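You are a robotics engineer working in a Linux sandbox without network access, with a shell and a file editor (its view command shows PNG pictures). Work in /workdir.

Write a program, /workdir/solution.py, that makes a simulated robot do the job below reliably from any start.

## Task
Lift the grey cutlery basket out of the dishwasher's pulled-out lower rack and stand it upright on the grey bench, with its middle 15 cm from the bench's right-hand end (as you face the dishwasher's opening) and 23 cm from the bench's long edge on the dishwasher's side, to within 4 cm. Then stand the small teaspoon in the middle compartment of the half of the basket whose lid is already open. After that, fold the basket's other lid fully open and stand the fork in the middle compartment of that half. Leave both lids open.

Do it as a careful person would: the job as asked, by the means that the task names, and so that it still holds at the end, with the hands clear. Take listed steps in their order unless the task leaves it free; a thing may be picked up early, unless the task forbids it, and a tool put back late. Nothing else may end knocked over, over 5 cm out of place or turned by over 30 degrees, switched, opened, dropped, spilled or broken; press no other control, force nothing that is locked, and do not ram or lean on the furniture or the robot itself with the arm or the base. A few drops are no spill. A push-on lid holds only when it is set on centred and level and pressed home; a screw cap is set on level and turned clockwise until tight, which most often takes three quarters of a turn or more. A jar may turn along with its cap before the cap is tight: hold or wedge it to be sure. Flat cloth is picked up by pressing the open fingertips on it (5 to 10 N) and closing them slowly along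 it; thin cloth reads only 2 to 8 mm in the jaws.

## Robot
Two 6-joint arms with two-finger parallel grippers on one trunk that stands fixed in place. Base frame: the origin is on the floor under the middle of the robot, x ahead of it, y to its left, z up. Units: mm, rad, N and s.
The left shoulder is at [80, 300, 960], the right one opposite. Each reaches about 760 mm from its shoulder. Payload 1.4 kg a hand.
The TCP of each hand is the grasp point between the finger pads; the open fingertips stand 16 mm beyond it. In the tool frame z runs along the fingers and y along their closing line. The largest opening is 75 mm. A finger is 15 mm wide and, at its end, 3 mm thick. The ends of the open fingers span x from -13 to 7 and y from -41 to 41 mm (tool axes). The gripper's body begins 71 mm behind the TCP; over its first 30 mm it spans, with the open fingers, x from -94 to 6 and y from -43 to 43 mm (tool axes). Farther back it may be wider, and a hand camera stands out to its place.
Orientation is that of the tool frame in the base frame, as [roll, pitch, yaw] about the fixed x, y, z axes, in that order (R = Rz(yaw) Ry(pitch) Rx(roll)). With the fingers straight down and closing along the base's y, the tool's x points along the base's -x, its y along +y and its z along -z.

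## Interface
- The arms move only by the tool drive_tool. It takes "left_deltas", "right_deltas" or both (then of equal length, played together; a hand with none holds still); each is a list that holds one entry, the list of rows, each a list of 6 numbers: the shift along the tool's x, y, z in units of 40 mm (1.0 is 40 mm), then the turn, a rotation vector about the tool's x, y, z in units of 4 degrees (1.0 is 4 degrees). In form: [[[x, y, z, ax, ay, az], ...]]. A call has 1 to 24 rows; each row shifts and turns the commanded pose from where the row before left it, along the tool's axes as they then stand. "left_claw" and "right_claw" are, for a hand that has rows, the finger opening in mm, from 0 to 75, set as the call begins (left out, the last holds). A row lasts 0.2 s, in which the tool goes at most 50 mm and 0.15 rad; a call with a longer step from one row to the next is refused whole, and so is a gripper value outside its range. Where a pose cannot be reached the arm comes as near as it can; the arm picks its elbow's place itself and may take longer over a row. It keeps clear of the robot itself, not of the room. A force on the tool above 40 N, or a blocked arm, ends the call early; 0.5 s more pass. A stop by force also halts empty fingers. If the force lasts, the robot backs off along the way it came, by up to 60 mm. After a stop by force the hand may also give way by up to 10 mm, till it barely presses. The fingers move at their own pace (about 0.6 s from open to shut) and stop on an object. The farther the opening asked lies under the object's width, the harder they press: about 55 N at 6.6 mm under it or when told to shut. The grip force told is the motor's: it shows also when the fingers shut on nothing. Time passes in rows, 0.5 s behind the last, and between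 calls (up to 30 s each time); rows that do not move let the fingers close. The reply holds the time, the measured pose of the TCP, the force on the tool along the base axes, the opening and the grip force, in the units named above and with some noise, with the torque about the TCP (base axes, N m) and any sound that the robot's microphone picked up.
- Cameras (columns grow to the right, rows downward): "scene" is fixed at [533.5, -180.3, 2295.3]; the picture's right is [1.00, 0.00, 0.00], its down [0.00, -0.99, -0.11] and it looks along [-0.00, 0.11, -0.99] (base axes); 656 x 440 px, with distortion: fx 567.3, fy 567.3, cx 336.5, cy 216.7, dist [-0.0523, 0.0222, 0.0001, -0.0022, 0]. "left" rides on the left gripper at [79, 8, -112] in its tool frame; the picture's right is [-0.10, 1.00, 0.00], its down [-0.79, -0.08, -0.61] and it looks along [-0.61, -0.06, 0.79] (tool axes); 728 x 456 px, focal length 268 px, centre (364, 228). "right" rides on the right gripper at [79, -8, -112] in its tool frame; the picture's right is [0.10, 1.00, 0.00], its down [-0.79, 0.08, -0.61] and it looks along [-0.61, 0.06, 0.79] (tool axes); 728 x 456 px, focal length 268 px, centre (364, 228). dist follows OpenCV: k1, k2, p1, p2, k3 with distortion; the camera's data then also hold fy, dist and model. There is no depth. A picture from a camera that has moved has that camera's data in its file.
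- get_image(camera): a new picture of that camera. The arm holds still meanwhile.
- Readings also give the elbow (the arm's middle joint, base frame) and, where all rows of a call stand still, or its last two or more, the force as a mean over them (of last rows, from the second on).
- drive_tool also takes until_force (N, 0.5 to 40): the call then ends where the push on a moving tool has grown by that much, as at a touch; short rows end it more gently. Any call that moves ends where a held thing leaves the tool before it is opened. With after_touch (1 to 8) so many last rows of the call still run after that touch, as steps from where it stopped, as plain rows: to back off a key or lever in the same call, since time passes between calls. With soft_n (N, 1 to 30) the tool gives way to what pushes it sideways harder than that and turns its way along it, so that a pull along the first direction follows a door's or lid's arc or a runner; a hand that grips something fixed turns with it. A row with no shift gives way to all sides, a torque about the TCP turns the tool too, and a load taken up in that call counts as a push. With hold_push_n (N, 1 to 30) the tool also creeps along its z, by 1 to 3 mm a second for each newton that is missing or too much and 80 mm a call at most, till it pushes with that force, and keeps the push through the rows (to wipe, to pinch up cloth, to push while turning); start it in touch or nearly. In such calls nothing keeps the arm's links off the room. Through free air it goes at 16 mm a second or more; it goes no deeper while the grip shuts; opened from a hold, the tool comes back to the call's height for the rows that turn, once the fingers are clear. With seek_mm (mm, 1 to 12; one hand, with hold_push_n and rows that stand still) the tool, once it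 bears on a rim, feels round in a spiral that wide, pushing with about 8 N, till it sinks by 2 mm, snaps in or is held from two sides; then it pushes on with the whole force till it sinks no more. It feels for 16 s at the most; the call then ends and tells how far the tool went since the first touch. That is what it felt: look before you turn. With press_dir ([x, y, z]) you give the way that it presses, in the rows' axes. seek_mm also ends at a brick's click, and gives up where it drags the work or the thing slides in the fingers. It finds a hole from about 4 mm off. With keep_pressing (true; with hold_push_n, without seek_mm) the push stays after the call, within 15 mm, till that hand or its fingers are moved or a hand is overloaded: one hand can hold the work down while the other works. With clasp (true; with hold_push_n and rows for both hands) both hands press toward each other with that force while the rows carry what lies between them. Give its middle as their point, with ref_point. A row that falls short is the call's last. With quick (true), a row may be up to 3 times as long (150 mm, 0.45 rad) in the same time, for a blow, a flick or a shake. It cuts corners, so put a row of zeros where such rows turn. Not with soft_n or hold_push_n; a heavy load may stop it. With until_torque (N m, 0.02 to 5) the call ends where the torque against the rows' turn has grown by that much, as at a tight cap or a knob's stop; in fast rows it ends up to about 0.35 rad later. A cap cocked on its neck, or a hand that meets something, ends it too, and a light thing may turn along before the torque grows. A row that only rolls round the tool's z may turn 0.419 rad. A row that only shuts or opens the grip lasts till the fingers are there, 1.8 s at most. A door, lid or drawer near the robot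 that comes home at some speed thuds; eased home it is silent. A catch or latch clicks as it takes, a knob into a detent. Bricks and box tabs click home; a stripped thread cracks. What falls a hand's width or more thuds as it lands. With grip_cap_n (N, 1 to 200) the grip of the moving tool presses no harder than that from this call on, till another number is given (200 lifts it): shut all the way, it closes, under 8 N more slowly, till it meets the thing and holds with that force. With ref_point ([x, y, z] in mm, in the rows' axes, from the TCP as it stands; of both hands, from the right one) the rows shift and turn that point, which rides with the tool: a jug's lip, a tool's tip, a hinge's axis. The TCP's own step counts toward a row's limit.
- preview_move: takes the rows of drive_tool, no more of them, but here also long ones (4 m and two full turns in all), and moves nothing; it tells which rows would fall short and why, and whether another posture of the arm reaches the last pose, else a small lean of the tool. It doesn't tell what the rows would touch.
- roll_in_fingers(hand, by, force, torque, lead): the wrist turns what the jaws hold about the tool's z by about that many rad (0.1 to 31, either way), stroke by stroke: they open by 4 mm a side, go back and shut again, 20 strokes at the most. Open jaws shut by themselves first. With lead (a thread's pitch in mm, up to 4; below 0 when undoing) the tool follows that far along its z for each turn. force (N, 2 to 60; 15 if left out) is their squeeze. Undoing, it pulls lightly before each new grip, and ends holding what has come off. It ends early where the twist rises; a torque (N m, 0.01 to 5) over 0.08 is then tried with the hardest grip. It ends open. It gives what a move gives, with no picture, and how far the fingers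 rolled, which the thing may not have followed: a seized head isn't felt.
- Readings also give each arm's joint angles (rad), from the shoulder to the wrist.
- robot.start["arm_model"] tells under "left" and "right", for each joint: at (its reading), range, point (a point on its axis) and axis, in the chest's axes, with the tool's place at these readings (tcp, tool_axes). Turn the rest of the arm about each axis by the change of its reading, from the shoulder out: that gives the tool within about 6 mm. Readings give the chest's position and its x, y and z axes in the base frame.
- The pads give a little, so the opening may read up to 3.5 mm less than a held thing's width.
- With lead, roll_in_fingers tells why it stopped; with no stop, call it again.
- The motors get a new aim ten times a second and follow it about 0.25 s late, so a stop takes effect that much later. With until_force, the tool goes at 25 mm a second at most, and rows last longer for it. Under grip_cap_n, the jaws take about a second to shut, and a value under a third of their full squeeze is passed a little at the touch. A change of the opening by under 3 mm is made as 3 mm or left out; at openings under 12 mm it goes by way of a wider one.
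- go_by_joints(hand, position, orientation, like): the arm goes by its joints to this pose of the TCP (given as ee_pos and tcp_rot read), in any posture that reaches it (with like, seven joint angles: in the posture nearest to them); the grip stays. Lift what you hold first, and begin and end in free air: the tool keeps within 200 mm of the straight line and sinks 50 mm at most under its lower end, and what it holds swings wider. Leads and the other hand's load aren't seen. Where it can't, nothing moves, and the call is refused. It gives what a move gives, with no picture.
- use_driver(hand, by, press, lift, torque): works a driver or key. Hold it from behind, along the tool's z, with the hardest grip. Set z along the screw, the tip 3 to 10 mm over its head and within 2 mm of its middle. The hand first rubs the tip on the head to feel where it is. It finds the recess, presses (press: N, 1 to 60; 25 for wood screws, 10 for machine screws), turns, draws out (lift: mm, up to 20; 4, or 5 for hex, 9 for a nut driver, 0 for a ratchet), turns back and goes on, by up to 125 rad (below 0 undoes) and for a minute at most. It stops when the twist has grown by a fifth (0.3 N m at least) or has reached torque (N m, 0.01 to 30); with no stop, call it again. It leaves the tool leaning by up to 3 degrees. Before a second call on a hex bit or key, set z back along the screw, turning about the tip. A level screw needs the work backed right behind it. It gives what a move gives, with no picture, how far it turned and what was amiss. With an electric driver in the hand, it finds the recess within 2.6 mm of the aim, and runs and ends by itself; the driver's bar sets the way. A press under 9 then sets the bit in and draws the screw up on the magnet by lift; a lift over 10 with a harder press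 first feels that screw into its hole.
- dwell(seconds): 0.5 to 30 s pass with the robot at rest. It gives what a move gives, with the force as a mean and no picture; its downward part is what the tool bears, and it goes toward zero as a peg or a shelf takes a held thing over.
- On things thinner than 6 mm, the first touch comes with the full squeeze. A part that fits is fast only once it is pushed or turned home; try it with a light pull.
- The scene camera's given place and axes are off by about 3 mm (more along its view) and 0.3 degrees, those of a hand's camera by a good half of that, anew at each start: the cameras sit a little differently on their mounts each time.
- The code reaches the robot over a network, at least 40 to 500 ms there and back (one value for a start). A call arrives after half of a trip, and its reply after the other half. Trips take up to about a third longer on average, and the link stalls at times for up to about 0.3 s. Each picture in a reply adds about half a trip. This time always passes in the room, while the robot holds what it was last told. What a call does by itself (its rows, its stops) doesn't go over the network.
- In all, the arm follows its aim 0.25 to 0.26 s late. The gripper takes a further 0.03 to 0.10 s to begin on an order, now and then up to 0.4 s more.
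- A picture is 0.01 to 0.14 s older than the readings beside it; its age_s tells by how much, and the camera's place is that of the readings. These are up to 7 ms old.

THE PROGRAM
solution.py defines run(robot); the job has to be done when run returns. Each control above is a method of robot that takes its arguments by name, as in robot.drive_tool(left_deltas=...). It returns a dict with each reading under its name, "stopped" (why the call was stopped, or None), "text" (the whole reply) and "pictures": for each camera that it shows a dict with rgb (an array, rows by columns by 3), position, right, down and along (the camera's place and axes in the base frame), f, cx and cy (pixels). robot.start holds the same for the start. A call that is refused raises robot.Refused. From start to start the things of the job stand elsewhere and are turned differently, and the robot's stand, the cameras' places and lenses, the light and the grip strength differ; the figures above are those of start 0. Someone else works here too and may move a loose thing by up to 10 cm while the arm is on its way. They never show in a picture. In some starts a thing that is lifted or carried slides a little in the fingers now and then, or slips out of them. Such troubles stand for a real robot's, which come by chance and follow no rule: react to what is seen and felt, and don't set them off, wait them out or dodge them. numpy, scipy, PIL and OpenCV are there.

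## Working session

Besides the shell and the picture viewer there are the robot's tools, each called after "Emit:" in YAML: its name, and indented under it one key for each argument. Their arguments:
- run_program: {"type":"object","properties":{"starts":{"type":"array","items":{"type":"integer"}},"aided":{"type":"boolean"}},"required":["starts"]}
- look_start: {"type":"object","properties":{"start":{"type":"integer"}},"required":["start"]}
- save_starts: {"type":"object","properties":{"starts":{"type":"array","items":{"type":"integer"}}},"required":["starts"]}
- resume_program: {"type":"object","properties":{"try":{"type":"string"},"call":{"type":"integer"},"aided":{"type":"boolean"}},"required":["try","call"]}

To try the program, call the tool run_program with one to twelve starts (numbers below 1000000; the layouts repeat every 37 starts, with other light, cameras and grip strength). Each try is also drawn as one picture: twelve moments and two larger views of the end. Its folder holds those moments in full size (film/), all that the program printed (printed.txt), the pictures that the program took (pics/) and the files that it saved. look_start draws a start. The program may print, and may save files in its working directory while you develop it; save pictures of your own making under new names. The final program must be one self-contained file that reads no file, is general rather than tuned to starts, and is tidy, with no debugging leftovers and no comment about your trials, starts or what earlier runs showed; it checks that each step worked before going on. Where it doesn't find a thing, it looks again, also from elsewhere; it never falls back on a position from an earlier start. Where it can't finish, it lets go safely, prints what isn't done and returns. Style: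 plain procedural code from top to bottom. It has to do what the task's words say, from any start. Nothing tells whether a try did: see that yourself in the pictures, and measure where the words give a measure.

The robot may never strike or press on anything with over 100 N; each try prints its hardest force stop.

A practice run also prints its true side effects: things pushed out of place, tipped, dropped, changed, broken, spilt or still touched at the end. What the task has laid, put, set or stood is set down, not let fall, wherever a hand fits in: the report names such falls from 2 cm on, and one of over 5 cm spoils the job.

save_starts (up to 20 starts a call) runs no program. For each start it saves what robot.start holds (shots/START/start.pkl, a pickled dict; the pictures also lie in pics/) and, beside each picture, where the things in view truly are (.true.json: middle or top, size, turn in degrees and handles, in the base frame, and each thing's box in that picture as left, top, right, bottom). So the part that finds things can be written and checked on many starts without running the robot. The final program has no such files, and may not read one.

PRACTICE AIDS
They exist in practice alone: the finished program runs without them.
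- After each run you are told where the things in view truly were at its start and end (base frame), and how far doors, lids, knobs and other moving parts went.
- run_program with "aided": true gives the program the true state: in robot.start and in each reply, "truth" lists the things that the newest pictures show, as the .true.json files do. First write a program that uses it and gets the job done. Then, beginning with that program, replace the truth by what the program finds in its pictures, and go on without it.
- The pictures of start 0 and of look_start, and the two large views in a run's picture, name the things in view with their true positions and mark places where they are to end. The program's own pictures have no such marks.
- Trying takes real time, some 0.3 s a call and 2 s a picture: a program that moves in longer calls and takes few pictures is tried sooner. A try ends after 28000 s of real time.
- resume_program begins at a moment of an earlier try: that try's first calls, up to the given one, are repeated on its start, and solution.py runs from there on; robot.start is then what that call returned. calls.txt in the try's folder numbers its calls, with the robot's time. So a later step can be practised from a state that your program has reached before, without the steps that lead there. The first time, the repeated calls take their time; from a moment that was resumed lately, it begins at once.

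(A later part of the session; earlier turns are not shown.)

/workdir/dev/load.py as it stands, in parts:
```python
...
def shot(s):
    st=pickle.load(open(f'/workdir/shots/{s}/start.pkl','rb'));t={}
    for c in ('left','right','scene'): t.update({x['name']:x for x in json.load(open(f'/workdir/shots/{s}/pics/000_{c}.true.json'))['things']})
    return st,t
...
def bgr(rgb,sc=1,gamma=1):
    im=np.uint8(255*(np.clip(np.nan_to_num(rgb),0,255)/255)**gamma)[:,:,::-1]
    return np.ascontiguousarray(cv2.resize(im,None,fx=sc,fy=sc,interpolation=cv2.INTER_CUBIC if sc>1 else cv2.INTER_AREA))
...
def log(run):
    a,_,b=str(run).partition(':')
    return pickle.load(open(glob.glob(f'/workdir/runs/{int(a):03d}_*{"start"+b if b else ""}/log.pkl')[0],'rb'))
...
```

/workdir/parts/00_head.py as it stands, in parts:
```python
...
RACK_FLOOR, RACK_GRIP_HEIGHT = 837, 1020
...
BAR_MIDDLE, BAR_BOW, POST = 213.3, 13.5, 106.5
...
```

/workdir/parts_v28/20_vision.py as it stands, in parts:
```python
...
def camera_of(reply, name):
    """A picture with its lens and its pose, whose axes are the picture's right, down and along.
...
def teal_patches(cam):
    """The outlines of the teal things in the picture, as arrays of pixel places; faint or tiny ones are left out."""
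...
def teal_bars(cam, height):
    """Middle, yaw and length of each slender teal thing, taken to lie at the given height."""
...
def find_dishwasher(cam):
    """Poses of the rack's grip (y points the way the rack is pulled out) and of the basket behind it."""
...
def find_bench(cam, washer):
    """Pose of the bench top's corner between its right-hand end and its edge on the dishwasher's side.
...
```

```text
243 foot [55.6  0.9 60.1] r t 453.3 p [306.1 -86.6 934.4] err [2.5 0.6 3. ] [ 0.4 -0.4 -0.2] F [0.1, 1.7, 1.9] open 9.6
244 foot [55.5  1.1 23.4] r t 455.0 p [306.3 -86.7 897.7] err [2.7 0.5 1.3] [ 0.4 -0.4 -0.3] F [-0.3, 0.2, 0.9] open 9.6
250 touch [48.9  5.7  6. ] r t 461.3 p [309.8 -83.8 879.9] err [6.2 3.4 7.5] [ 1.3 -1.3 -0.2] F [-1.4, -0.3, 3.8] open 9.6
basket off by [ 1.7 22.   0.1]
basket seen [3.2 4.6 0.4] [ 79.8 -68.5  24. ]
lid 1 86.5 0.32122332
basket off by [ 1.8 22.   0.1]
basket seen [ 1.2  4.1 -3.5] [ 79.4 -37.2  24. ]
lid -1 91.75 0.68598473
basket off by [ 1.9 21.8  0.1]
Done.

start 48: the program ran to its end; ended at 544 s after 297 calls; force stops 0; side effects: none; picture: runs/029_start48/film.png
truly, at the start (base frame, mm): cutlery basket middle [696.0, -286.0, 946.0], turned 165.0 degrees; loading bench top [1000.0, 35.0, 710.0], turned -180.0 degrees; teaspoon middle [474.0, 171.0, 717.0], turned 64.0 degrees; right basket lid middle [649.0, -274.0, 965.0], turned to -0.0 degrees (shut 0.0, open 86.0); fork middle [317.0, 237.0, 721.0], turned 13.0 degrees; steel dishwasher lower rack middle [710.0, -342.0, 880.0], slid to 525.0 (shut 0.0, open 525.0); left basket lid middle [710.0, -290.0, 1001.0], turned to 86.0 degrees (shut 0.0, open 86.0); steel dishwasher door middle [717.0, -316.0, 764.0], turned to 90.0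 degrees (shut 0.0, open 90.0)
truly, at the end (base frame, mm): cutlery basket middle [331.0, -94.0, 819.0], turned -104.0 degrees; loading bench top [1000.0, 35.0, 710.0], turned -180.0 degrees; teaspoon middle [328.0, -61.0, 781.0], turned 37.0 degrees; basket middle left well top [341.0, -56.0, 713.0], turned -104.0 degrees; right basket lid middle [328.0, -108.0, 874.0], turned to 86.0 degrees (shut 0.0, open 86.0); fork middle [343.0, -132.0, 809.0], turned -170.0 degrees; basket middle right well top [322.0, -132.0, 713.0], turned -104.0 degrees; left basket lid middle [335.0, -80.0, 874.0], turned to 86.0 degrees (shut 0.0, open 86.0)
truly, parts that move: right basket lid turns from 0 (shut) to 86 (open) degrees: -0 at the start, -0 to 86 on the way, 86 at the end; steel dishwasher lower rack slides from 0 (shut) to 525 (open) mm: 525 at the start, 525 to 525 on the way, 525 at the end; left basket lid turns from 0 (shut) to 86 (open) degrees: 86 at the start, 83.5 to 86 on the way, 86 at the end; steel dishwasher door turns from 0 (shut) to 90 (open) degrees: 90 at the start, 90 to 90 on the way, 90 at the end; steel dishwasher tablet cover slides from 0 (shut) to 66 (open) mm: 66 at the start, 66 to 66 on the way, 66 at the end; steel dishwasher cover release key slides from 0 (shut) to 2 (open) mm: -0 at the start, -0 to -0 on the way, -0 at the end
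4.8   7.7 -13.8]
191 swept r t 368.0 p [ 319.8 -126.5  914.4] err [ 0.5 -0.9 -1.3] [-0.6 -0.2  0.3] F [-4.1, -3.7, 3.3] open 0.0
basket off by [-0.9  8.2  0.1]
basket seen [1.2 2.  0.2] [ 68.7 -71.9  24. ]
lid 1 86.5 0.52943885
basket off by [-0.9  8.4  0.1]
fork options 14r64/-56 13r56/-56 13r56/-72 13r64/-72 10r56/-72u 10r48/-72u 10r48/-56u 10r64/-72u 10r64/-56u 10r56/-56u [-46.3 -61.2 -61.2 -49.1 -38.  -42.8 -42.8 -53.4 -53.4 -34.7]
relay fork 31.063034057617188 left [421.1 148.  710. ] -9.800000000000002 [-0.1  0.  -1. ] 0.0
fork seen [311.1 231.  707.2] 13.19810362268769
fork tracked [312.3 234.5 707.9] 13.508040190871299 0.42861374115024287
211 touch l t 414.0 p [286.8 229.2 725. ] err [-0.4  0.7  5.9] [ 0.1 -0.3 -0.4] F [-2.1, 0.2, 9.9] open 49.6
sits [-25.5   2.8  17.3] [-25.7   0.   17.2] 7.8
in hand 0.69 [1.6 1.3 0.2] [0.  0.1 0.6]
basket off by [-1.   8.1  0.1]
fork options 14r64/-56 13r56/-56 13r56/-72 13r64/-72 10r48/-72u 10r48/-56u 10r64/-72u 10r64/-56u 10r56/-56u 10r56/-72u [28.6 30.  23.9 24.4 14.5 29.5  7.3  2.2 16.5 20.4]
fork seen [425.8 152.1 716.6] -9.797541098261489
fork tracked [421.7 154.8 717.2] -10.605256750996658 0.2736077937766762
256 touch r t 476.0 p [362.3 170.6 734.2] err [ 2.1  4.4 16.2] [ 1.1 -0.7 -0. ] F [-2.7, -7.9, 3.7] open 50.0
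sits [-60.1   5.9  17.1] [-62.5   0.   18.9] 9.9
in hand 0.69 [ 3.1 -2.2  0.1] [ 0.1  0.  -0.9]
basket seen [ 2.2  0.5 -0.8] [ 75.7 -34.2  23. ]
in hand 0.39 [-1.3  0.2 -0.3] [-0.   0.   0.2]
basket seen [ 0.   0.3 -1.9] [ 77.3 -46.   24. ]
standing 13.4991455078125 [ 56.9 -16.8 170.1]
basket seen [-0.8  0.6  0.9] [ 73.9 -83.9  23. ]
271 foot [ 55.   -4.3 131.9] r t 502.5 p [ 302.2 -143.7 1002.8] err [-0.2  0.4 -0.6] [-0.1 -0.1  0.1] F [2.5, 0.0, 2.7] open 9.9
276 foot [55.8 -6.4 95.5] r t 507.6 p [ 301.5 -143.7  966.4] err [-0.9  0.5 -1.9] [-0.2  0.4  0.1] F [-1.9, -0.5, -3.9] open 9.9
277 foot [54.1 -6.8 57.5] r t 509.1 p [ 301.2 -142.3  928.4] err [-1.3  1.9  0.1] [-0.1  0.3  0.2] F [0.2, -1.7, 2.4] open 9.9
278 foot [53.5 -6.3 22.5] r t 510.6 p [ 301.9 -141.8  893.5] err [-0.6  2.4  0.1] [-0.1  0.3  0.2] F [-0.2, 0.1, 2.5] open 9.9
284 touch [44.5  1.4  5.9] r t 516.1 p [ 306.7 -138.3  876.5] err [4.2 5.9 7.1] [ 1.1 -1.4  0.6] F [-0.6, 1.2, 4.1] open 9.9
basket off by [-1.3  8.2  0.1]
basket seen [ 1.4  1.1 -0.7] [ 82.1 -31.6  24. ]
lid 1 85.75 0.43832836
basket off by [-1.1  8.1  0.1]
basket seen [-0.3 -0.4 -3.2] [79.1 56.5 24. ]
lid -1 88.75 0.7571933
basket off by [-0.9  8.3  0.1]
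Done.

start 50: the program ran to its end; ended at 513 s after 307 calls; force stops 0; side effects: none; picture: runs/029_start50/film.png
truly, at the start (base frame, mm): cutlery basket middle [696.0, -286.0, 946.0], turned 165.0 degrees; loading bench top [1000.0, 35.0, 710.0], turned -180.0 degrees; teaspoon middle [599.0, 150.0, 717.0], turned 82.0 degrees; right basket lid middle [649.0, -274.0, 965.0], turned to -0.0 degrees (shut 0.0, open 86.0); fork middle [289.0, 130.0, 721.0], turned -168.0 degrees; steel dishwasher lower rack middle [710.0, -342.0, 880.0], slid to 525.0 (shut 0.0, open 525.0); left basket lid middle [710.0, -290.0, 1001.0], turned to 86.0 degrees (shut 0.0, open 86.0); steel dishwasher door middle [717.0, -316.0, 764.0], turned to 90.0 degrees (shut 0.0, open 90.0)
truly, at the end (base frame, mm): cutlery basket middle [330.0, -97.0, 819.0], turned -103.0 degrees; loading bench top [1000.0, 35.0, 710.0], turned -180.0 degrees; teaspoon middle [358.0, -64.0, 779.0], turned 100.0 degrees; basket middle left well top [339.0, -59.0, 713.0], turned -103.0 degrees; right basket lid middle [327.0, -111.0, 874.0], turned to 86.0 degrees (shut 0.0, open 86.0); fork middle [325.0, -136.0, 809.0], turned -94.0 degrees; left basket lid middle [334.0, -83.0, 874.0], turned to 86.0 degrees (shut 0.0, open 86.0)
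truly, parts that move: right basket lid turns from 0 (shut) to 86 (open) degrees: -0 at the start, -0 to 86 on the way, 86 at the end; steel dishwasher lower rack slides from 0 (shut) to 525 (open) mm: 525 at the start, 525 to 525 on the way, 525 at the end; left basket lid turns from 0 (shut) to 86 (open) degrees: 86 at the start, 83.6 to 86 on the way, 86 at the end; steel dishwasher door turns from 0 (shut) to 90 (open) degrees: 90 at the start, 90 to 90 on the way, 90 at the end; steel dishwasher tablet cover slides from 0 (shut) to 66 (open) mm: 66 at the start, 66 to 66 on the way, 66 at the end; steel dishwasher cover release key slides from 0 (shut) to 2 (open) mm: -0 at the start, -0 to -0 on the way, -0 at the end
pt r t 336.8 p [ 318.5 -132.2  916.1] err [ 0.9 -0.2 -0.2] [ 0.2  0.6 -0.1] F [-0.2, -3.1, 0.4] open 0.0
basket off by [-1.2  5.2 -0. ]
basket seen [-2.8 -0.1 -0. ] [ 59.6 -27.3  24. ]
lid 1 84.25 0.5734273
basket off by [-1.1  5.  -0. ]
fork options 14r64/-56 13r56/-56 13r56/-72 13r64/-72 12r74/-56 10r48/-72u 10r56/-56u 10r48/-56u 10r64/-72u 10r64/-56u 10r56/-72u [-205.2 -205.2 -205.2 -205.2 -205.2 -205.2 -205.2 -205.2 -205.2 -205.2 -205.2]
relay fork 36.0 left [289.6 221.3 710. ] 124.80000000000003 [ 0.  0. -1.] 0.0
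fork seen [282.4 126.6 710.7] -168.4779136965744
fork tracked [284.4 128.5 709.4] -168.01652096294904 0.43978955822237437
221 touch l t 385.6 p [335.2 139.8 723.5] err [-1.1  0.3  8.1] [-0.1  0.2 -0.3] F [-2.3, 0.9, 7.8] open 50.6
sits [-52.6  -0.7  14.2] [-53.   0.  16.] 9.2
in hand 0.6 [ 2.9 -2.4  0.3] [-0.3 -0.1 -0. ]
basket off by [-1.   5.2 -0. ]
fork options 14r64/-56 13r56/-72 13r56/-56 13r64/-72 12r74/-56 10r48/-72u 10r56/-56u 10r48/-56u 10r64/-72u 10r64/-56u 10r56/-72u [30.  22.4 30.  30.  30.  19.1 30.  29.7 23.3 17.1 23.4]
fork seen [289.3 226.2 721.6] 124.61284668294981
fork tracked [289.2 227.5 720.8] 124.40313595121289 0.29932326047533103
262 touch r t 439.7 p [325.3 181.7 734.4] err [ 2.1  4.  12.8] [ 0.8 -0.4  0. ] F [-4.6, -6.0, 3.6] open 50.1
sits [-57.3  -6.6  13.9] [-60.3   0.   18.8] 9.4
in hand 0.67 [-0.9  1.8  0. ] [-0.2 -0.   0.7]
basket seen [0.1 4.5 1.6] [ 74.  -30.3  23. ]
in hand 0.53 [-4.1  0.1 -0.6] [ 0.5  0.2 -0.4]
basket seen [-0.5 -5.7 -1.1] [ 77.4 -98.7  23. ]
standing 13.336456298828125 [ 57.1   2.8 159.9]
basket seen [1.8 1.  0.5] [ 60.7 -20.8  24. ]
283 foot [ 56.4  -1.4 129.2] r t 476.0 p [ 323.4 -155.1  993.2] err [-1.2 -0.  -2.8] [-0.2  0.9  0.4] F [-3.3, 0.6, -3.0] open 9.4
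286 foot [55.7  0.9 96.9] r t 478.9 p [ 323.9 -155.5  960.8] err [-0.7 -0.4 -0.1] [ 0.   0.3 -0.2] F [-0.3, 1.2, -2.9] open 9.4
287 foot [53.7  4.8 59.7] r t 480.5 p [ 326.2 -154.6  923.7] err [1.6 0.4 2.7] [ 0.1 -0.4  0. ] F [-0.8, 0.4, 1.6] open 9.4
288 foot [55.3  3.  24.9] r t 481.9 p [ 324.5 -155.6  888.9] err [-0.1 -0.5  2.9] [ 0.  -0.2  0. ] F [0.2, 0.1, 2.8] open 9.4
294 touch [50.9  5.3  3.8] r t 486.5 p [ 326.3 -153.7  867.6] err [1.7 1.3 5.7] [ 0.7 -0.6  0.1] F [0.2, 0.1, 4.8] open 9.4
basket off by [-0.8  5.2 -0. ]
basket seen [-0.5  3.3  1.2] [ 77.6 -37.2  24. ]
lid 1 85.75 0.49334684
basket off by [-1.1  5.5 -0. ]
basket seen [-6.9  3.1 -1.1] [68.8 22.3 24. ]
lid -1 90.25 0.7605256
basket off by [-0.9  5.2 -0. ]
Done.

start 59: the program ran to its end; ended at 1007 s after 546 calls; force stops 0; side effects: teaspoon is still touched; picture: runs/029_start59/film.png
truly, at the start (base frame, mm): cutlery basket middle [361.0, -695.0, 946.0], turned 120.0 degrees; loading bench top [803.0, -682.0, 710.0], turned 135.0 degrees; teaspoon middle [562.0, -62.0, 717.0], turned 178.0 degrees; basket middle left well top [380.0, -728.0, 840.0], turned 120.0 degrees; right basket lid middle [336.0, -653.0, 965.0], turned to -0.0 degrees (shut 0.0, open 86.0); fork middle [373.0, -83.0, 721.0], turned 131.0 degrees; left basket lid middle [368.0, -707.0, 1001.0], turned to 86.0 degrees (shut 0.0, open 86.0); steel dishwasher lower rack middle [331.0, -744.0, 880.0], slid to 525.0 (shut 0.0, open 525.0); steel dishwasher door middle [354.0, -731.0, 764.0], turned to 90.0 degrees (shut 0.0, open 90.0); steel dishwasher tablet cover middle [552.0, -584.0, 814.0], slid to 66.0 (shut 0.0, open 66.0)
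truly, at the end (base frame, mm): cutlery basket middle [260.0, -285.0, 819.0], turned 10.0 degrees; loading bench top [803.0, -682.0, 710.0], turned 135.0 degrees; teaspoon middle [186.0, -326.0, 953.0], turned 109.0 degrees; right basket lid middle [308.0, -277.0, 838.0], turned to -0.0 degrees (shut 0.0, open 86.0); fork middle [343.0, -95.0, 721.0], turned 119.0 degrees; basket middle right well top [299.0, -279.0, 713.0], turned 10.0 degrees; left basket lid middle [246.0, -288.0, 874.0], turned to 85.9 degrees (shut 0.0, open 86.0)
truly, parts that move: right basket lid turns from 0 (shut) to 86 (open) degrees: -0 at the start, -0 to -0 on the way, -0 at the end; left basket lid turns from 0 (shut) to 86 (open) degrees: 86 at the start, 85.8 to 86 on the way, 85.9 at the end; steel dishwasher lower rack slides from 0 (shut) to 525 (open) mm: 525 at the start, 525 to 525 on the way, 525 at the end; steel dishwasher door turns from 0 (shut) to 90 (open) degrees: 90 at the start, 90 to 90 on the way, 90 at the end; steel dishwasher tablet cover slides from 0 (shut) to 66 (open) mm: 66 at the start, 66 to 66 on the way, 66 at the end; steel dishwasher cover release key slides from 0 (shut) to 2 (open) mm: -0 at the start, -0 to -0 on the way, -0 at the end; front cup shelf turns from 0 (shut) to 95 (open) degrees: -0 at the start, -0 to -0 on the way, -0 at the end
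on tracked [ 505.5 -132.1  713.4] -43.88727335090102 0.4054534381383529
477 touch r t 888.1 p [467.6 -94.  733.5] err [1.4 0.3 7.3] [-0.6 -0.7 -0.2] F [-6.1, -6.1, 7.4] open 49.8
sits [-53.6   3.2  20.5] [-54.5   0.   18.9] 7.2
in hand 0.7 [-3.4 -1.4 -0.2] [ 0.4  0.  -0.2]
basket seen [-1.9 -2.8 -8.2] [ 75.5 -58.9  24. ]
in hand 0.26 [0.5 0.7 0.2] [-0.  -0.   1.3]
basket seen [ 11.2  -2.6 -12.3] [ 65.  -75.4  16. ]
standing -5.057531259368779 [-41.3   8.2 127.4]
Setback: the teaspoon does not fit in as it is held
   at call 490 t 907.9 ['stand_piece', 'put_in_basket', 'poise_piece']
find teaspoon [ 502. -122.  710.] [('teaspoon', np.float64(0.55), array([ 508., -126.])), ('teaspoon', np.float64(0.09), array([ 380., -149.]))]
basket off by [24.4 21.9  0.1]
teaspoon options 2r56/-48 [30.]
teaspoon seen [ 509.4 -126.2  711.6] -42.24604133481602
teaspoon tracked [ 510.9 -128.7  712.1] -42.6682173354992 0.41810236968192144
537 touch r t 990.1 p [473.5 -90.  734.1] err [2.6 1.9 9.1] [ 0.1 -0.6  0.1] F [-2.4, -1.9, 4.7] open 50.2
sits [-52.    2.6  22. ] [-54.5   0.   18.9] 7.2
in hand 0.67 [-2.9 -1.6  0. ] [ 0.1 -0.  -0.2]
basket seen [-2.  -1.  -8.5] [ 74.1 -66.8  24. ]
in hand 0.19 [-1.   0.4  0.2] [-0.1 -0.1  0.4]
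basket seen [  9.3  -5.7 -10.7] [ 66.  -56.3  19. ]
standing -5.021447547915218 [-37.4   9.2 127.7]
Setback: the teaspoon does not fit in as it is held
   at call 546 t 1006.3 ['stand_piece', 'put_in_basket', 'poise_piece']
Traceback (most recent call last):
  File "solution.py", line 1750, in run
    try: _run(_Spy(robot))
         ~~~~^^^^^^^^^^^^^
  File "solution.py", line 1718, in run
    while steps and attempt(*steps[0][1:]):
                    ~~~~~~~^^^^^^^^^^^^^^^
  File "solution.py", line 1699, in attempt
    _note(trouble)  #D
    ~~~~~^^^^^^^^^
  File "solution.py", line 1747, in _note
    if not isinstance(trouble, (Setback, WORLD['robot'].Refused)) or _SEEN.count(_SEEN[-1]) >= 5: raise trouble
                                                                                                  ^^^^^^^^^^^^^
  File "solution.py", line 1695, in attempt
    step(*args)
    ~~~~^^^^^^^
  File "solution.py", line 1648, in stand_piece
    put_in_basket(hand)
    ~~~~~~~~~~~~~^^^^^^
  File "solution.py", line 1615, in put_in_basket
    within_basket = poise_piece(hand)
  File "solution.py", line 1586, in poise_piece
    raise Setback('the %s does not fit in as it is held' % name)
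<run_path>.Setback: the teaspoon does not fit in as it is held

start 97: the program ran to its end; ended at 1333 s after 494 calls; force stops 0; side effects: none; picture: runs/029_start97/film.png
truly, at the start (base frame, mm): cutlery basket middle [361.0, -695.0, 946.0], turned 120.0 degrees; loading bench top [803.0, -682.0, 710.0], turned 135.0 degrees; teaspoon middle [547.0, -156.0, 717.0], turned -123.0 degrees; right basket lid middle [336.0, -653.0, 965.0], turned to -0.0 degrees (shut 0.0, open 86.0); fork middle [419.0, 12.0, 721.0], turned 76.0 degrees; left basket lid middle [368.0, -707.0, 1001.0], turned to 86.0 degrees (shut 0.0, open 86.0); steel dishwasher lower rack middle [331.0, -744.0, 880.0], slid to 525.0 (shut 0.0, open 525.0); steel dishwasher door middle [354.0, -731.0, 764.0], turned to 90.0 degrees (shut 0.0, open 90.0); steel dishwasher tablet cover middle [552.0, -584.0, 814.0], slid to 66.0 (shut 0.0, open 66.0)
truly, at the end (base frame, mm): cutlery basket middle [262.0, -291.0, 819.0], turned 11.0 degrees; loading bench top [803.0, -682.0, 710.0], turned 135.0 degrees; teaspoon middle [215.0, -342.0, 832.0], turned 139.0 degrees; right basket lid middle [310.0, -281.0, 838.0], turned to -0.0 degrees (shut 0.0, open 86.0); fork middle [419.0, 12.0, 721.0], turned 76.0 degrees; basket middle right well top [300.0, -283.0, 713.0], turned 11.0 degrees; left basket lid middle [248.0, -293.0, 874.0], turned to 86.0 degrees (shut 0.0, open 86.0); steel dishwasher lower rack middle [331.0, -744.0, 880.0], slid to 525.0 (shut 0.0, open 525.0); steel dishwasher door middle [354.0, -731.0, 764.0], turned to 90.0 degrees (shut 0.0, open 90.0); steel dishwasher tablet cover middle [552.0, -584.0, 814.0], slid to 66.0 (shut 0.0, open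 66.0)
truly, parts that move: right basket lid turns from 0 (shut) to 86 (open) degrees: -0 at the start, -0 to -0 on the way, -0 at the end; left basket lid turns from 0 (shut) to 86 (open) degrees: 86 at the start, 85.8 to 86 on the way, 86 at the end; steel dishwasher lower rack slides from 0 (shut) to 525 (open) mm: 525 at the start, 525 to 525 on the way, 525 at the end; steel dishwasher door turns from 0 (shut) to 90 (open) degrees: 90 at the start, 90 to 90 on the way, 90 at the end; steel dishwasher tablet cover slides from 0 (shut) to 66 (open) mm: 66 at the start, 66 to 66 on the way, 66 at the end; steel dishwasher cover release key slides from 0 (shut) to 2 (open) mm: -0 at the start, -0 to -0 on the way, -0 at the end; front cup shelf turns from 0 (shut) to 95 (open) degrees: -0 at the start, -0 to -0 on the way, -0 at the end
-17.])), ('fork', np.float64(0.1), array([354., -94.])), ('fork', np.float64(0.09), array([ 180., -160.]))]
find teaspoon [ 348.6 -107.5  710. ] [('fork', np.float64(0.34), array([414.,  12.]))]
find teaspoon [ 510.6 -270.7  710. ] [('fork', np.float64(0.11), array([ 377., -354.]))]
find teaspoon [ 377.3 -354.   711.4] [('teaspoon', np.float64(0.09), array([ 379., -373.]))]
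find teaspoon [469.2  12.3 710. ] [('fork', np.float64(0.42), array([419.,  12.])), ('fork', np.float64(0.11), array([380.,  14.]))]
find teaspoon [ 631.3 -150.9  710. ] []
find teaspoon [ 213.8 -241.4  710. ] [('fork', np.float64(0.13), array([365., -98.])), ('fork', np.float64(0.1), array([ 226., -133.])), ('fork', np.float64(0.09), array([ 326., -109.]))]
find teaspoon [ 375.8 -404.6  710. ] [('teaspoon', np.float64(0.11), array([ 260., -422.]))]
find teaspoon [  86.  -368.2  710. ] [('fork', np.float64(0.17), array([ 122., -486.]))]
find teaspoon [ 122.3 -485.8  710.8] [('fork', np.float64(0.17), array([  93., -432.])), ('fork', np.float64(0.14), array([ 188., -418.])), ('fork', np.float64(0.09), array([ 123., -438.])), ('fork', np.float64(0.08), array([ 190., -465.]))]
find teaspoon [  93.1 -431.8  718.4] [('fork', np.float64(0.16), array([ 175., -439.])), ('fork', np.float64(0.12), array([ 188., -463.])), ('fork', np.float64(0.11), array([ 104., -479.]))]
find teaspoon [ 174.9 -438.6  716.2] [('fork', np.float64(0.15), array([  83., -446.])), ('fork', np.float64(0.11), array([ 184., -424.])), ('fork', np.float64(0.09), array([ 216., -446.]))]
Setback: the teaspoon is not to be seen on the bench
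   at call 494 t 1332.5 ['stand_piece']
Traceback (most recent call last):
  File "solution.py", line 1750, in run
    try: _run(_Spy(robot))
         ~~~~^^^^^^^^^^^^^
  File "solution.py", line 1718, in run
    while steps and attempt(*steps[0][1:]):
                    ~~~~~~~^^^^^^^^^^^^^^^
  File "solution.py", line 1699, in attempt
    _note(trouble)  #D
    ~~~~~^^^^^^^^^
  File "solution.py", line 1747, in _note
    if not isinstance(trouble, (Setback, WORLD['robot'].Refused)) or _SEEN.count(_SEEN[-1]) >= 5: raise trouble
                                                                                                  ^^^^^^^^^^^^^
  File "solution.py", line 1695, in attempt
    step(*args)
    ~~~~^^^^^^^
  File "solution.py", line 1639, in stand_piece
    raise Setback('the %s is not to be seen on the bench' % name)
<run_path>.Setback: the teaspoon is not to be seen on the bench
```

```bash
cd /workdir && export OMP_NUM_THREADS=1 OPENBLAS_NUM_THREADS=1; cat > dev/t104.py <<'E'
from load import *
st,L=log('29:46')
ims=[]
for k in (2,3):
    e=L[k];print(e['call'],e['args'] if e['call']=='get_image' else '')
    if e['call']!='get_image': continue
    c=camera_of(e['reply'],'scene');im=bgr(c['rgb'],2)
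    for o in teal_patches(c): cv2.polylines(im,[np.int32((o+.5)*2)],True,(0,0,255),1)
    print(teal_bars(c,RACK_GRIP_HEIGHT),teal_bars(c,RACK_FLOOR+BAR_MIDDLE))
    f=find_dishwasher(c);print(f, getattr(fit_basket,'info',None))
    if f: print(find_bench(c,f[0]))
    ims.append(im)
cv2.imwrite('view/a.png',ims[0])
E
python3 dev/t104.py
```

```text
get_image {'camera': 'scene'}
[(array([ 709.6, -210. , 1020. ]), np.float32(1.1942098), np.float32(333.203)), (array([ 608.8, -806.1, 1020. ]), np.float32(-0.85019386), np.float32(323.43268))] [(array([ 705.8, -176.6, 1050.3]), np.float32(1.1937523), np.float32(320.22418)), (array([ 608.9, -749.4, 1050.3]), np.float32(-0.85017854), np.float32(310.81036))]
None None
get_image {'camera': 'scene'}
[(array([ 709.5, -209.8, 1020. ]), np.float32(1.1948984), np.float32(333.1434)), (array([ 610.2, -805.5, 1020. ]), np.float32(-0.83814114), np.float32(322.90765))] [(array([ 705.7, -176.5, 1050.3]), np.float32(1.1950154), np.float32(320.13574)), (array([ 610.2, -748.9, 1050.3]), np.float32(-0.8381735), np.float32(310.30554))]
None None
```

View /workdir/view/a.png

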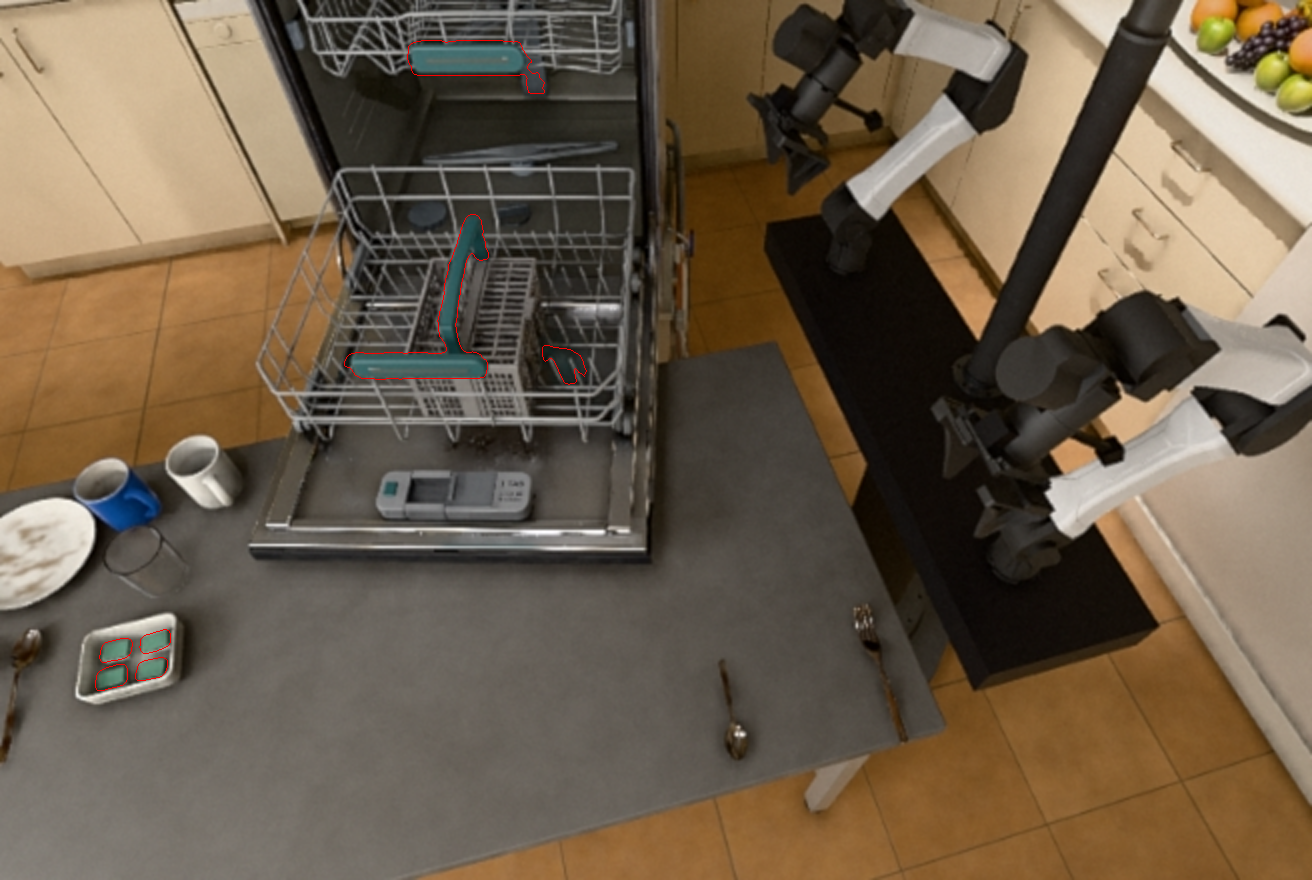

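```bash
cd /workdir && export OMP_NUM_THREADS=1 OPENBLAS_NUM_THREADS=1; ls shots | sort -n | tr '\n' ' '; du -sh shots runs; df -h . | tail -1; cat > dev/t105.py <<'E'
from load import *
import os
for s in sorted(map(int,os.listdir('shots'))):
    st,t=shot(s);p=st['pictures']['scene']
    print(s,s%37,np.round(p['position']),np.round(np.array(p['along'])*57),round(p['f']),np.shape(p['rgb']))
E
python3 dev/t105.py
```

```text
0 1 2 3 4 5 6 7 8 9 10 11 12 13 14 15 16 17 18 19 20 21 22 23 24 25 26 27 28 29 30 31 32 33 34 35 36 152M	shots
6.5G	runs
/dev/vda        252G  9.8G   72G  13% /
0 0 [ 534. -180. 2295.] [ -0.   6. -57.] 567 (440, 656, 3)
1 1 [ 174.  -55. 1935.] [ 18.   1. -54.] 495 (440, 656, 3)
2 2 [ 382.  158. 1934.] [  8. -13. -55.] 426 (440, 656, 3)
3 3 [ 261.  -40. 1938.] [ 14.   2. -55.] 566 (440, 656, 3)
4 4 [  76.  -68. 2289.] [ 19.   1. -54.] 567 (440, 656, 3)
5 5 [ 186. -249. 1919.] [ 18.  11. -53.] 567 (440, 656, 3)
6 6 [ 202. -103. 1883.] [ 18.   4. -54.] 555 (440, 656, 3)
7 7 [ 150.   14. 2242.] [ 14.  -2. -55.] 567 (440, 656, 3)
8 8 [ 118. -105. 2173.] [ 18.   3. -54.] 567 (440, 656, 3)
9 9 [ 496. -317. 2304.] [  2.  10. -56.] 567 (440, 656, 3)
10 10 [ 280. -201. 1911.] [ 14.  10. -54.] 567 (440, 656, 3)
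11 11 [ 506. -365. 2286.] [  1.  11. -56.] 567 (440, 656, 3)
12 12 [ 607. -324. 1931.] [ -2.  13. -55.] 469 (440, 656, 3)
13 13 [ 154.  214. 2197.] [ 15. -13. -53.] 518 (440, 656, 3)
14 14 [ 316.  -44. 1957.] [ 10.  -1. -56.] 478 (440, 656, 3)
15 15 [ 110. -244. 2268.] [ 17.   9. -54.] 567 (440, 656, 3)
16 16 [ 286. -268. 1884.] [ 14.  15. -53.] 514 (440, 656, 3)
17 17 [  54.    2. 2237.] [ 18.  -2. -54.] 567 (440, 656, 3)
18 18 [ 284. -184. 1955.] [ 14.   7. -55.] 567 (440, 656, 3)
19 19 [ 345.   -9. 1910.] [  5.  -3. -57.] 340 (440, 656, 3)
20 20 [ 494. -349. 2283.] [  2.  13. -55.] 567 (440, 656, 3)
21 21 [ 596. -130. 1900.] [ -7.   6. -56.] 440 (440, 656, 3)
22 22 [ 188. -291. 2029.] [  9.   0. -56.] 489 (440, 656, 3)
23 23 [ 104. -182. 2007.] [ 17.  -5. -54.] 500 (440, 656, 3)
24 24 [ 227.  -40. 1913.] [ 12.   0. -56.] 390 (440, 656, 3)
25 25 [  50. -182. 2183.] [ 19.   7. -53.] 567 (440, 656, 3)
26 26 [ 522. -301. 2271.] [  0.  10. -56.] 567 (440, 656, 3)
27 27 [ 381.  -60. 1920.] [ 11.  -1. -56.] 502 (440, 656, 3)
28 28 [ 167. -213. 1902.] [ 18.  12. -53.] 540 (440, 656, 3)
29 29 [ 177.  -58. 2261.] [ 11.   0. -56.] 555 (440, 656, 3)
30 30 [ 321.  -94. 1938.] [ 14.   3. -55.] 567 (440, 656, 3)
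31 31 [ 600.  -52. 1984.] [ -3.   0. -57.] 565 (440, 656, 3)
32 32 [ 539. -252. 2256.] [  0.   7. -57.] 567 (440, 656, 3)
33 33 [ 125. -202. 2253.] [ 16.   9. -54.] 567 (440, 656, 3)
34 34 [ 172. -175. 2230.] [ 14.   8. -55.] 567 (440, 656, 3)
35 35 [ 303.  -84. 1937.] [ 13.   4. -55.] 567 (440, 656, 3)
36 36 [ 581.  -22. 2312.] [ -3.  -2. -57.] 567 (440, 656, 3)
```

Emit:
save_starts:
  starts: [1000,1001,1002,1003,1004,1005,1006,1007,1008,1009,1010,1011,1012,1013,1014,1015,1016,1017,1018,1019]

```text
shots/1000: start.pkl, pics/000_scene.true.json, pics/000_right.true.json, pics/000_left.true.json
shots/1001: start.pkl, pics/000_scene.true.json, pics/000_right.true.json, pics/000_left.true.json
shots/1002: start.pkl, pics/000_scene.true.json, pics/000_right.true.json, pics/000_left.true.json
shots/1003: start.pkl, pics/000_scene.true.json, pics/000_right.true.json, pics/000_left.true.json
shots/1004: start.pkl, pics/000_scene.true.json, pics/000_right.true.json, pics/000_left.true.json
shots/1005: start.pkl, pics/000_scene.true.json, pics/000_right.true.json, pics/000_left.true.json
shots/1006: start.pkl, pics/000_scene.true.json, pics/000_right.true.json, pics/000_left.true.json
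shots/1007: start.pkl, pics/000_scene.true.json, pics/000_right.true.json, pics/000_left.true.json
shots/1008: start.pkl, pics/000_scene.true.json, pics/000_right.true.json, pics/000_left.true.json
shots/1009: start.pkl, pics/000_scene.true.json, pics/000_right.true.json, pics/000_left.true.json
shots/1010: start.pkl, pics/000_scene.true.json, pics/000_right.true.json, pics/000_left.true.json
shots/1011: start.pkl, pics/000_scene.true.json, pics/000_right.true.json, pics/000_left.true.json
shots/1012: start.pkl, pics/000_scene.true.json, pics/000_right.true.json, pics/000_left.true.json
shots/1013: start.pkl, pics/000_scene.true.json, pics/000_right.true.json, pics/000_left.true.json
shots/1014: start.pkl, pics/000_scene.true.json, pics/000_right.true.json, pics/000_left.true.json
shots/1015: start.pkl, pics/000_scene.true.json, pics/000_right.true.json, pics/000_left.true.json
shots/1016: start.pkl, pics/000_scene.true.json, pics/000_right.true.json, pics/000_left.true.json
shots/1017: start.pkl, pics/000_scene.true.json, pics/000_right.true.json, pics/000_left.true.json
shots/1018: start.pkl, pics/000_scene.true.json, pics/000_right.true.json, pics/000_left.true.json
shots/1019: start.pkl, pics/000_scene.true.json, pics/000_right.true.json, pics/000_left.true.json
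```

Emit:
save_starts:
  starts: [1020,1021,1022,1023,1024,1025,1026,1027,1028,1029,1030,1031,1032,1033,1034,1035,1036,1037,1038,1039]

```text
shots/1020: start.pkl, pics/000_scene.true.json, pics/000_right.true.json, pics/000_left.true.json
shots/1021: start.pkl, pics/000_scene.true.json, pics/000_right.true.json, pics/000_left.true.json
shots/1022: start.pkl, pics/000_scene.true.json, pics/000_right.true.json, pics/000_left.true.json
shots/1023: start.pkl, pics/000_scene.true.json, pics/000_right.true.json, pics/000_left.true.json
shots/1024: start.pkl, pics/000_scene.true.json, pics/000_right.true.json, pics/000_left.true.json
shots/1025: start.pkl, pics/000_scene.true.json, pics/000_right.true.json, pics/000_left.true.json
shots/1026: start.pkl, pics/000_scene.true.json, pics/000_right.true.json, pics/000_left.true.json
shots/1027: start.pkl, pics/000_scene.true.json, pics/000_right.true.json, pics/000_left.true.json
shots/1028: start.pkl, pics/000_scene.true.json, pics/000_right.true.json, pics/000_left.true.json
shots/1029: start.pkl, pics/000_scene.true.json, pics/000_right.true.json, pics/000_left.true.json
shots/1030: start.pkl, pics/000_scene.true.json, pics/000_right.true.json, pics/000_left.true.json
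shots/1031: start.pkl, pics/000_scene.true.json, pics/000_right.true.json, pics/000_left.true.json
shots/1032: start.pkl, pics/000_scene.true.json, pics/000_right.true.json, pics/000_left.true.json
shots/1033: start.pkl, pics/000_scene.true.json, pics/000_right.true.json, pics/000_left.true.json
shots/1034: start.pkl, pics/000_scene.true.json, pics/000_right.true.json, pics/000_left.true.json
shots/1035: start.pkl, pics/000_scene.true.json, pics/000_right.true.json, pics/000_left.true.json
shots/1036: start.pkl, pics/000_scene.true.json, pics/000_right.true.json, pics/000_left.true.json
shots/1037: start.pkl, pics/000_scene.true.json, pics/000_right.true.json, pics/000_left.true.json
shots/1038: start.pkl, pics/000_scene.true.json, pics/000_right.true.json, pics/000_left.true.json
shots/1039: start.pkl, pics/000_scene.true.json, pics/000_right.true.json, pics/000_left.true.json
```

Emit:
save_starts:
  starts: [1040,1041,1042,1043,1044,1045,1046,1047,1048,1049,1050,1051,1052,1053,1054,1055,1056,1057,1058,1059]

```text
shots/1040: start.pkl, pics/000_scene.true.json, pics/000_right.true.json, pics/000_left.true.json
shots/1041: start.pkl, pics/000_scene.true.json, pics/000_right.true.json, pics/000_left.true.json
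shots/1042: start.pkl, pics/000_scene.true.json, pics/000_right.true.json, pics/000_left.true.json
shots/1043: start.pkl, pics/000_scene.true.json, pics/000_right.true.json, pics/000_left.true.json
shots/1044: start.pkl, pics/000_scene.true.json, pics/000_right.true.json, pics/000_left.true.json
shots/1045: start.pkl, pics/000_scene.true.json, pics/000_right.true.json, pics/000_left.true.json
shots/1046: start.pkl, pics/000_scene.true.json, pics/000_right.true.json, pics/000_left.true.json
shots/1047: start.pkl, pics/000_scene.true.json, pics/000_right.true.json, pics/000_left.true.json
shots/1048: start.pkl, pics/000_scene.true.json, pics/000_right.true.json, pics/000_left.true.json
shots/1049: start.pkl, pics/000_scene.true.json, pics/000_right.true.json, pics/000_left.true.json
shots/1050: start.pkl, pics/000_scene.true.json, pics/000_right.true.json, pics/000_left.true.json
shots/1051: start.pkl, pics/000_scene.true.json, pics/000_right.true.json, pics/000_left.true.json
shots/1052: start.pkl, pics/000_scene.true.json, pics/000_right.true.json, pics/000_left.true.json
shots/1053: start.pkl, pics/000_scene.true.json, pics/000_right.true.json, pics/000_left.true.json
shots/1054: start.pkl, pics/000_scene.true.json, pics/000_right.true.json, pics/000_left.true.json
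shots/1055: start.pkl, pics/000_scene.true.json, pics/000_right.true.json, pics/000_left.true.json
shots/1056: start.pkl, pics/000_scene.true.json, pics/000_right.true.json, pics/000_left.true.json
shots/1057: start.pkl, pics/000_scene.true.json, pics/000_right.true.json, pics/000_left.true.json
shots/1058: start.pkl, pics/000_scene.true.json, pics/000_right.true.json, pics/000_left.true.json
shots/1059: start.pkl, pics/000_scene.true.json, pics/000_right.true.json, pics/000_left.true.json
```

Emit:
save_starts:
  starts: [1060,1061,1062,1063,1064,1065,1066,1067,1068,1069,1070,1071,1072,1073,1074,1075,1076,1077,1078,1079]

```text
shots/1060: start.pkl, pics/000_scene.true.json, pics/000_right.true.json, pics/000_left.true.json
shots/1061: start.pkl, pics/000_scene.true.json, pics/000_right.true.json, pics/000_left.true.json
shots/1062: start.pkl, pics/000_scene.true.json, pics/000_right.true.json, pics/000_left.true.json
shots/1063: start.pkl, pics/000_scene.true.json, pics/000_right.true.json, pics/000_left.true.json
shots/1064: start.pkl, pics/000_scene.true.json, pics/000_right.true.json, pics/000_left.true.json
shots/1065: start.pkl, pics/000_scene.true.json, pics/000_right.true.json, pics/000_left.true.json
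shots/1066: start.pkl, pics/000_scene.true.json, pics/000_right.true.json, pics/000_left.true.json
shots/1067: start.pkl, pics/000_scene.true.json, pics/000_right.true.json, pics/000_left.true.json
shots/1068: start.pkl, pics/000_scene.true.json, pics/000_right.true.json, pics/000_left.true.json
shots/1069: start.pkl, pics/000_scene.true.json, pics/000_right.true.json, pics/000_left.true.json
shots/1070: start.pkl, pics/000_scene.true.json, pics/000_right.true.json, pics/000_left.true.json
shots/1071: start.pkl, pics/000_scene.true.json, pics/000_right.true.json, pics/000_left.true.json
shots/1072: start.pkl, pics/000_scene.true.json, pics/000_right.true.json, pics/000_left.true.json
shots/1073: start.pkl, pics/000_scene.true.json, pics/000_right.true.json, pics/000_left.true.json
shots/1074: start.pkl, pics/000_scene.true.json, pics/000_right.true.json, pics/000_left.true.json
shots/1075: start.pkl, pics/000_scene.true.json, pics/000_right.true.json, pics/000_left.true.json
shots/1076: start.pkl, pics/000_scene.true.json, pics/000_right.true.json, pics/000_left.true.json
shots/1077: start.pkl, pics/000_scene.true.json, pics/000_right.true.json, pics/000_left.true.json
shots/1078: start.pkl, pics/000_scene.true.json, pics/000_right.true.json, pics/000_left.true.json
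shots/1079: start.pkl, pics/000_scene.true.json, pics/000_right.true.json, pics/000_left.true.json
```

Emit:
save_starts:
  starts: [1080,1081,1082,1083,1084,1085,1086,1087,1088,1089,1090,1091,1092,1093,1094,1095,1096,1097,1098,46]

```text
shots/1080: start.pkl, pics/000_scene.true.json, pics/000_right.true.json, pics/000_left.true.json
shots/1081: start.pkl, pics/000_scene.true.json, pics/000_right.true.json, pics/000_left.true.json
shots/1082: start.pkl, pics/000_scene.true.json, pics/000_right.true.json, pics/000_left.true.json
shots/1083: start.pkl, pics/000_scene.true.json, pics/000_right.true.json, pics/000_left.true.json
shots/1084: start.pkl, pics/000_scene.true.json, pics/000_right.true.json, pics/000_left.true.json
shots/1085: start.pkl, pics/000_scene.true.json, pics/000_right.true.json, pics/000_left.true.json
shots/1086: start.pkl, pics/000_scene.true.json, pics/000_right.true.json, pics/000_left.true.json
shots/1087: start.pkl, pics/000_scene.true.json, pics/000_right.true.json, pics/000_left.true.json
shots/1088: start.pkl, pics/000_scene.true.json, pics/000_right.true.json, pics/000_left.true.json
shots/1089: start.pkl, pics/000_scene.true.json, pics/000_right.true.json, pics/000_left.true.json
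shots/1090: start.pkl, pics/000_scene.true.json, pics/000_right.true.json, pics/000_left.true.json
shots/1091: start.pkl, pics/000_scene.true.json, pics/000_right.true.json, pics/000_left.true.json
shots/1092: start.pkl, pics/000_scene.true.json, pics/000_right.true.json, pics/000_left.true.json
shots/1093: start.pkl, pics/000_scene.true.json, pics/000_right.true.json, pics/000_left.true.json
shots/1094: start.pkl, pics/000_scene.true.json, pics/000_right.true.json, pics/000_left.true.json
shots/1095: start.pkl, pics/000_scene.true.json, pics/000_right.true.json, pics/000_left.true.json
shots/1096: start.pkl, pics/000_scene.true.json, pics/000_right.true.json, pics/000_left.true.json
shots/1097: start.pkl, pics/000_scene.true.json, pics/000_right.true.json, pics/000_left.true.json
shots/1098: start.pkl, pics/000_scene.true.json, pics/000_right.true.json, pics/000_left.true.json
shots/46: start.pkl, pics/000_scene.true.json, pics/000_right.true.json, pics/000_left.true.json
```

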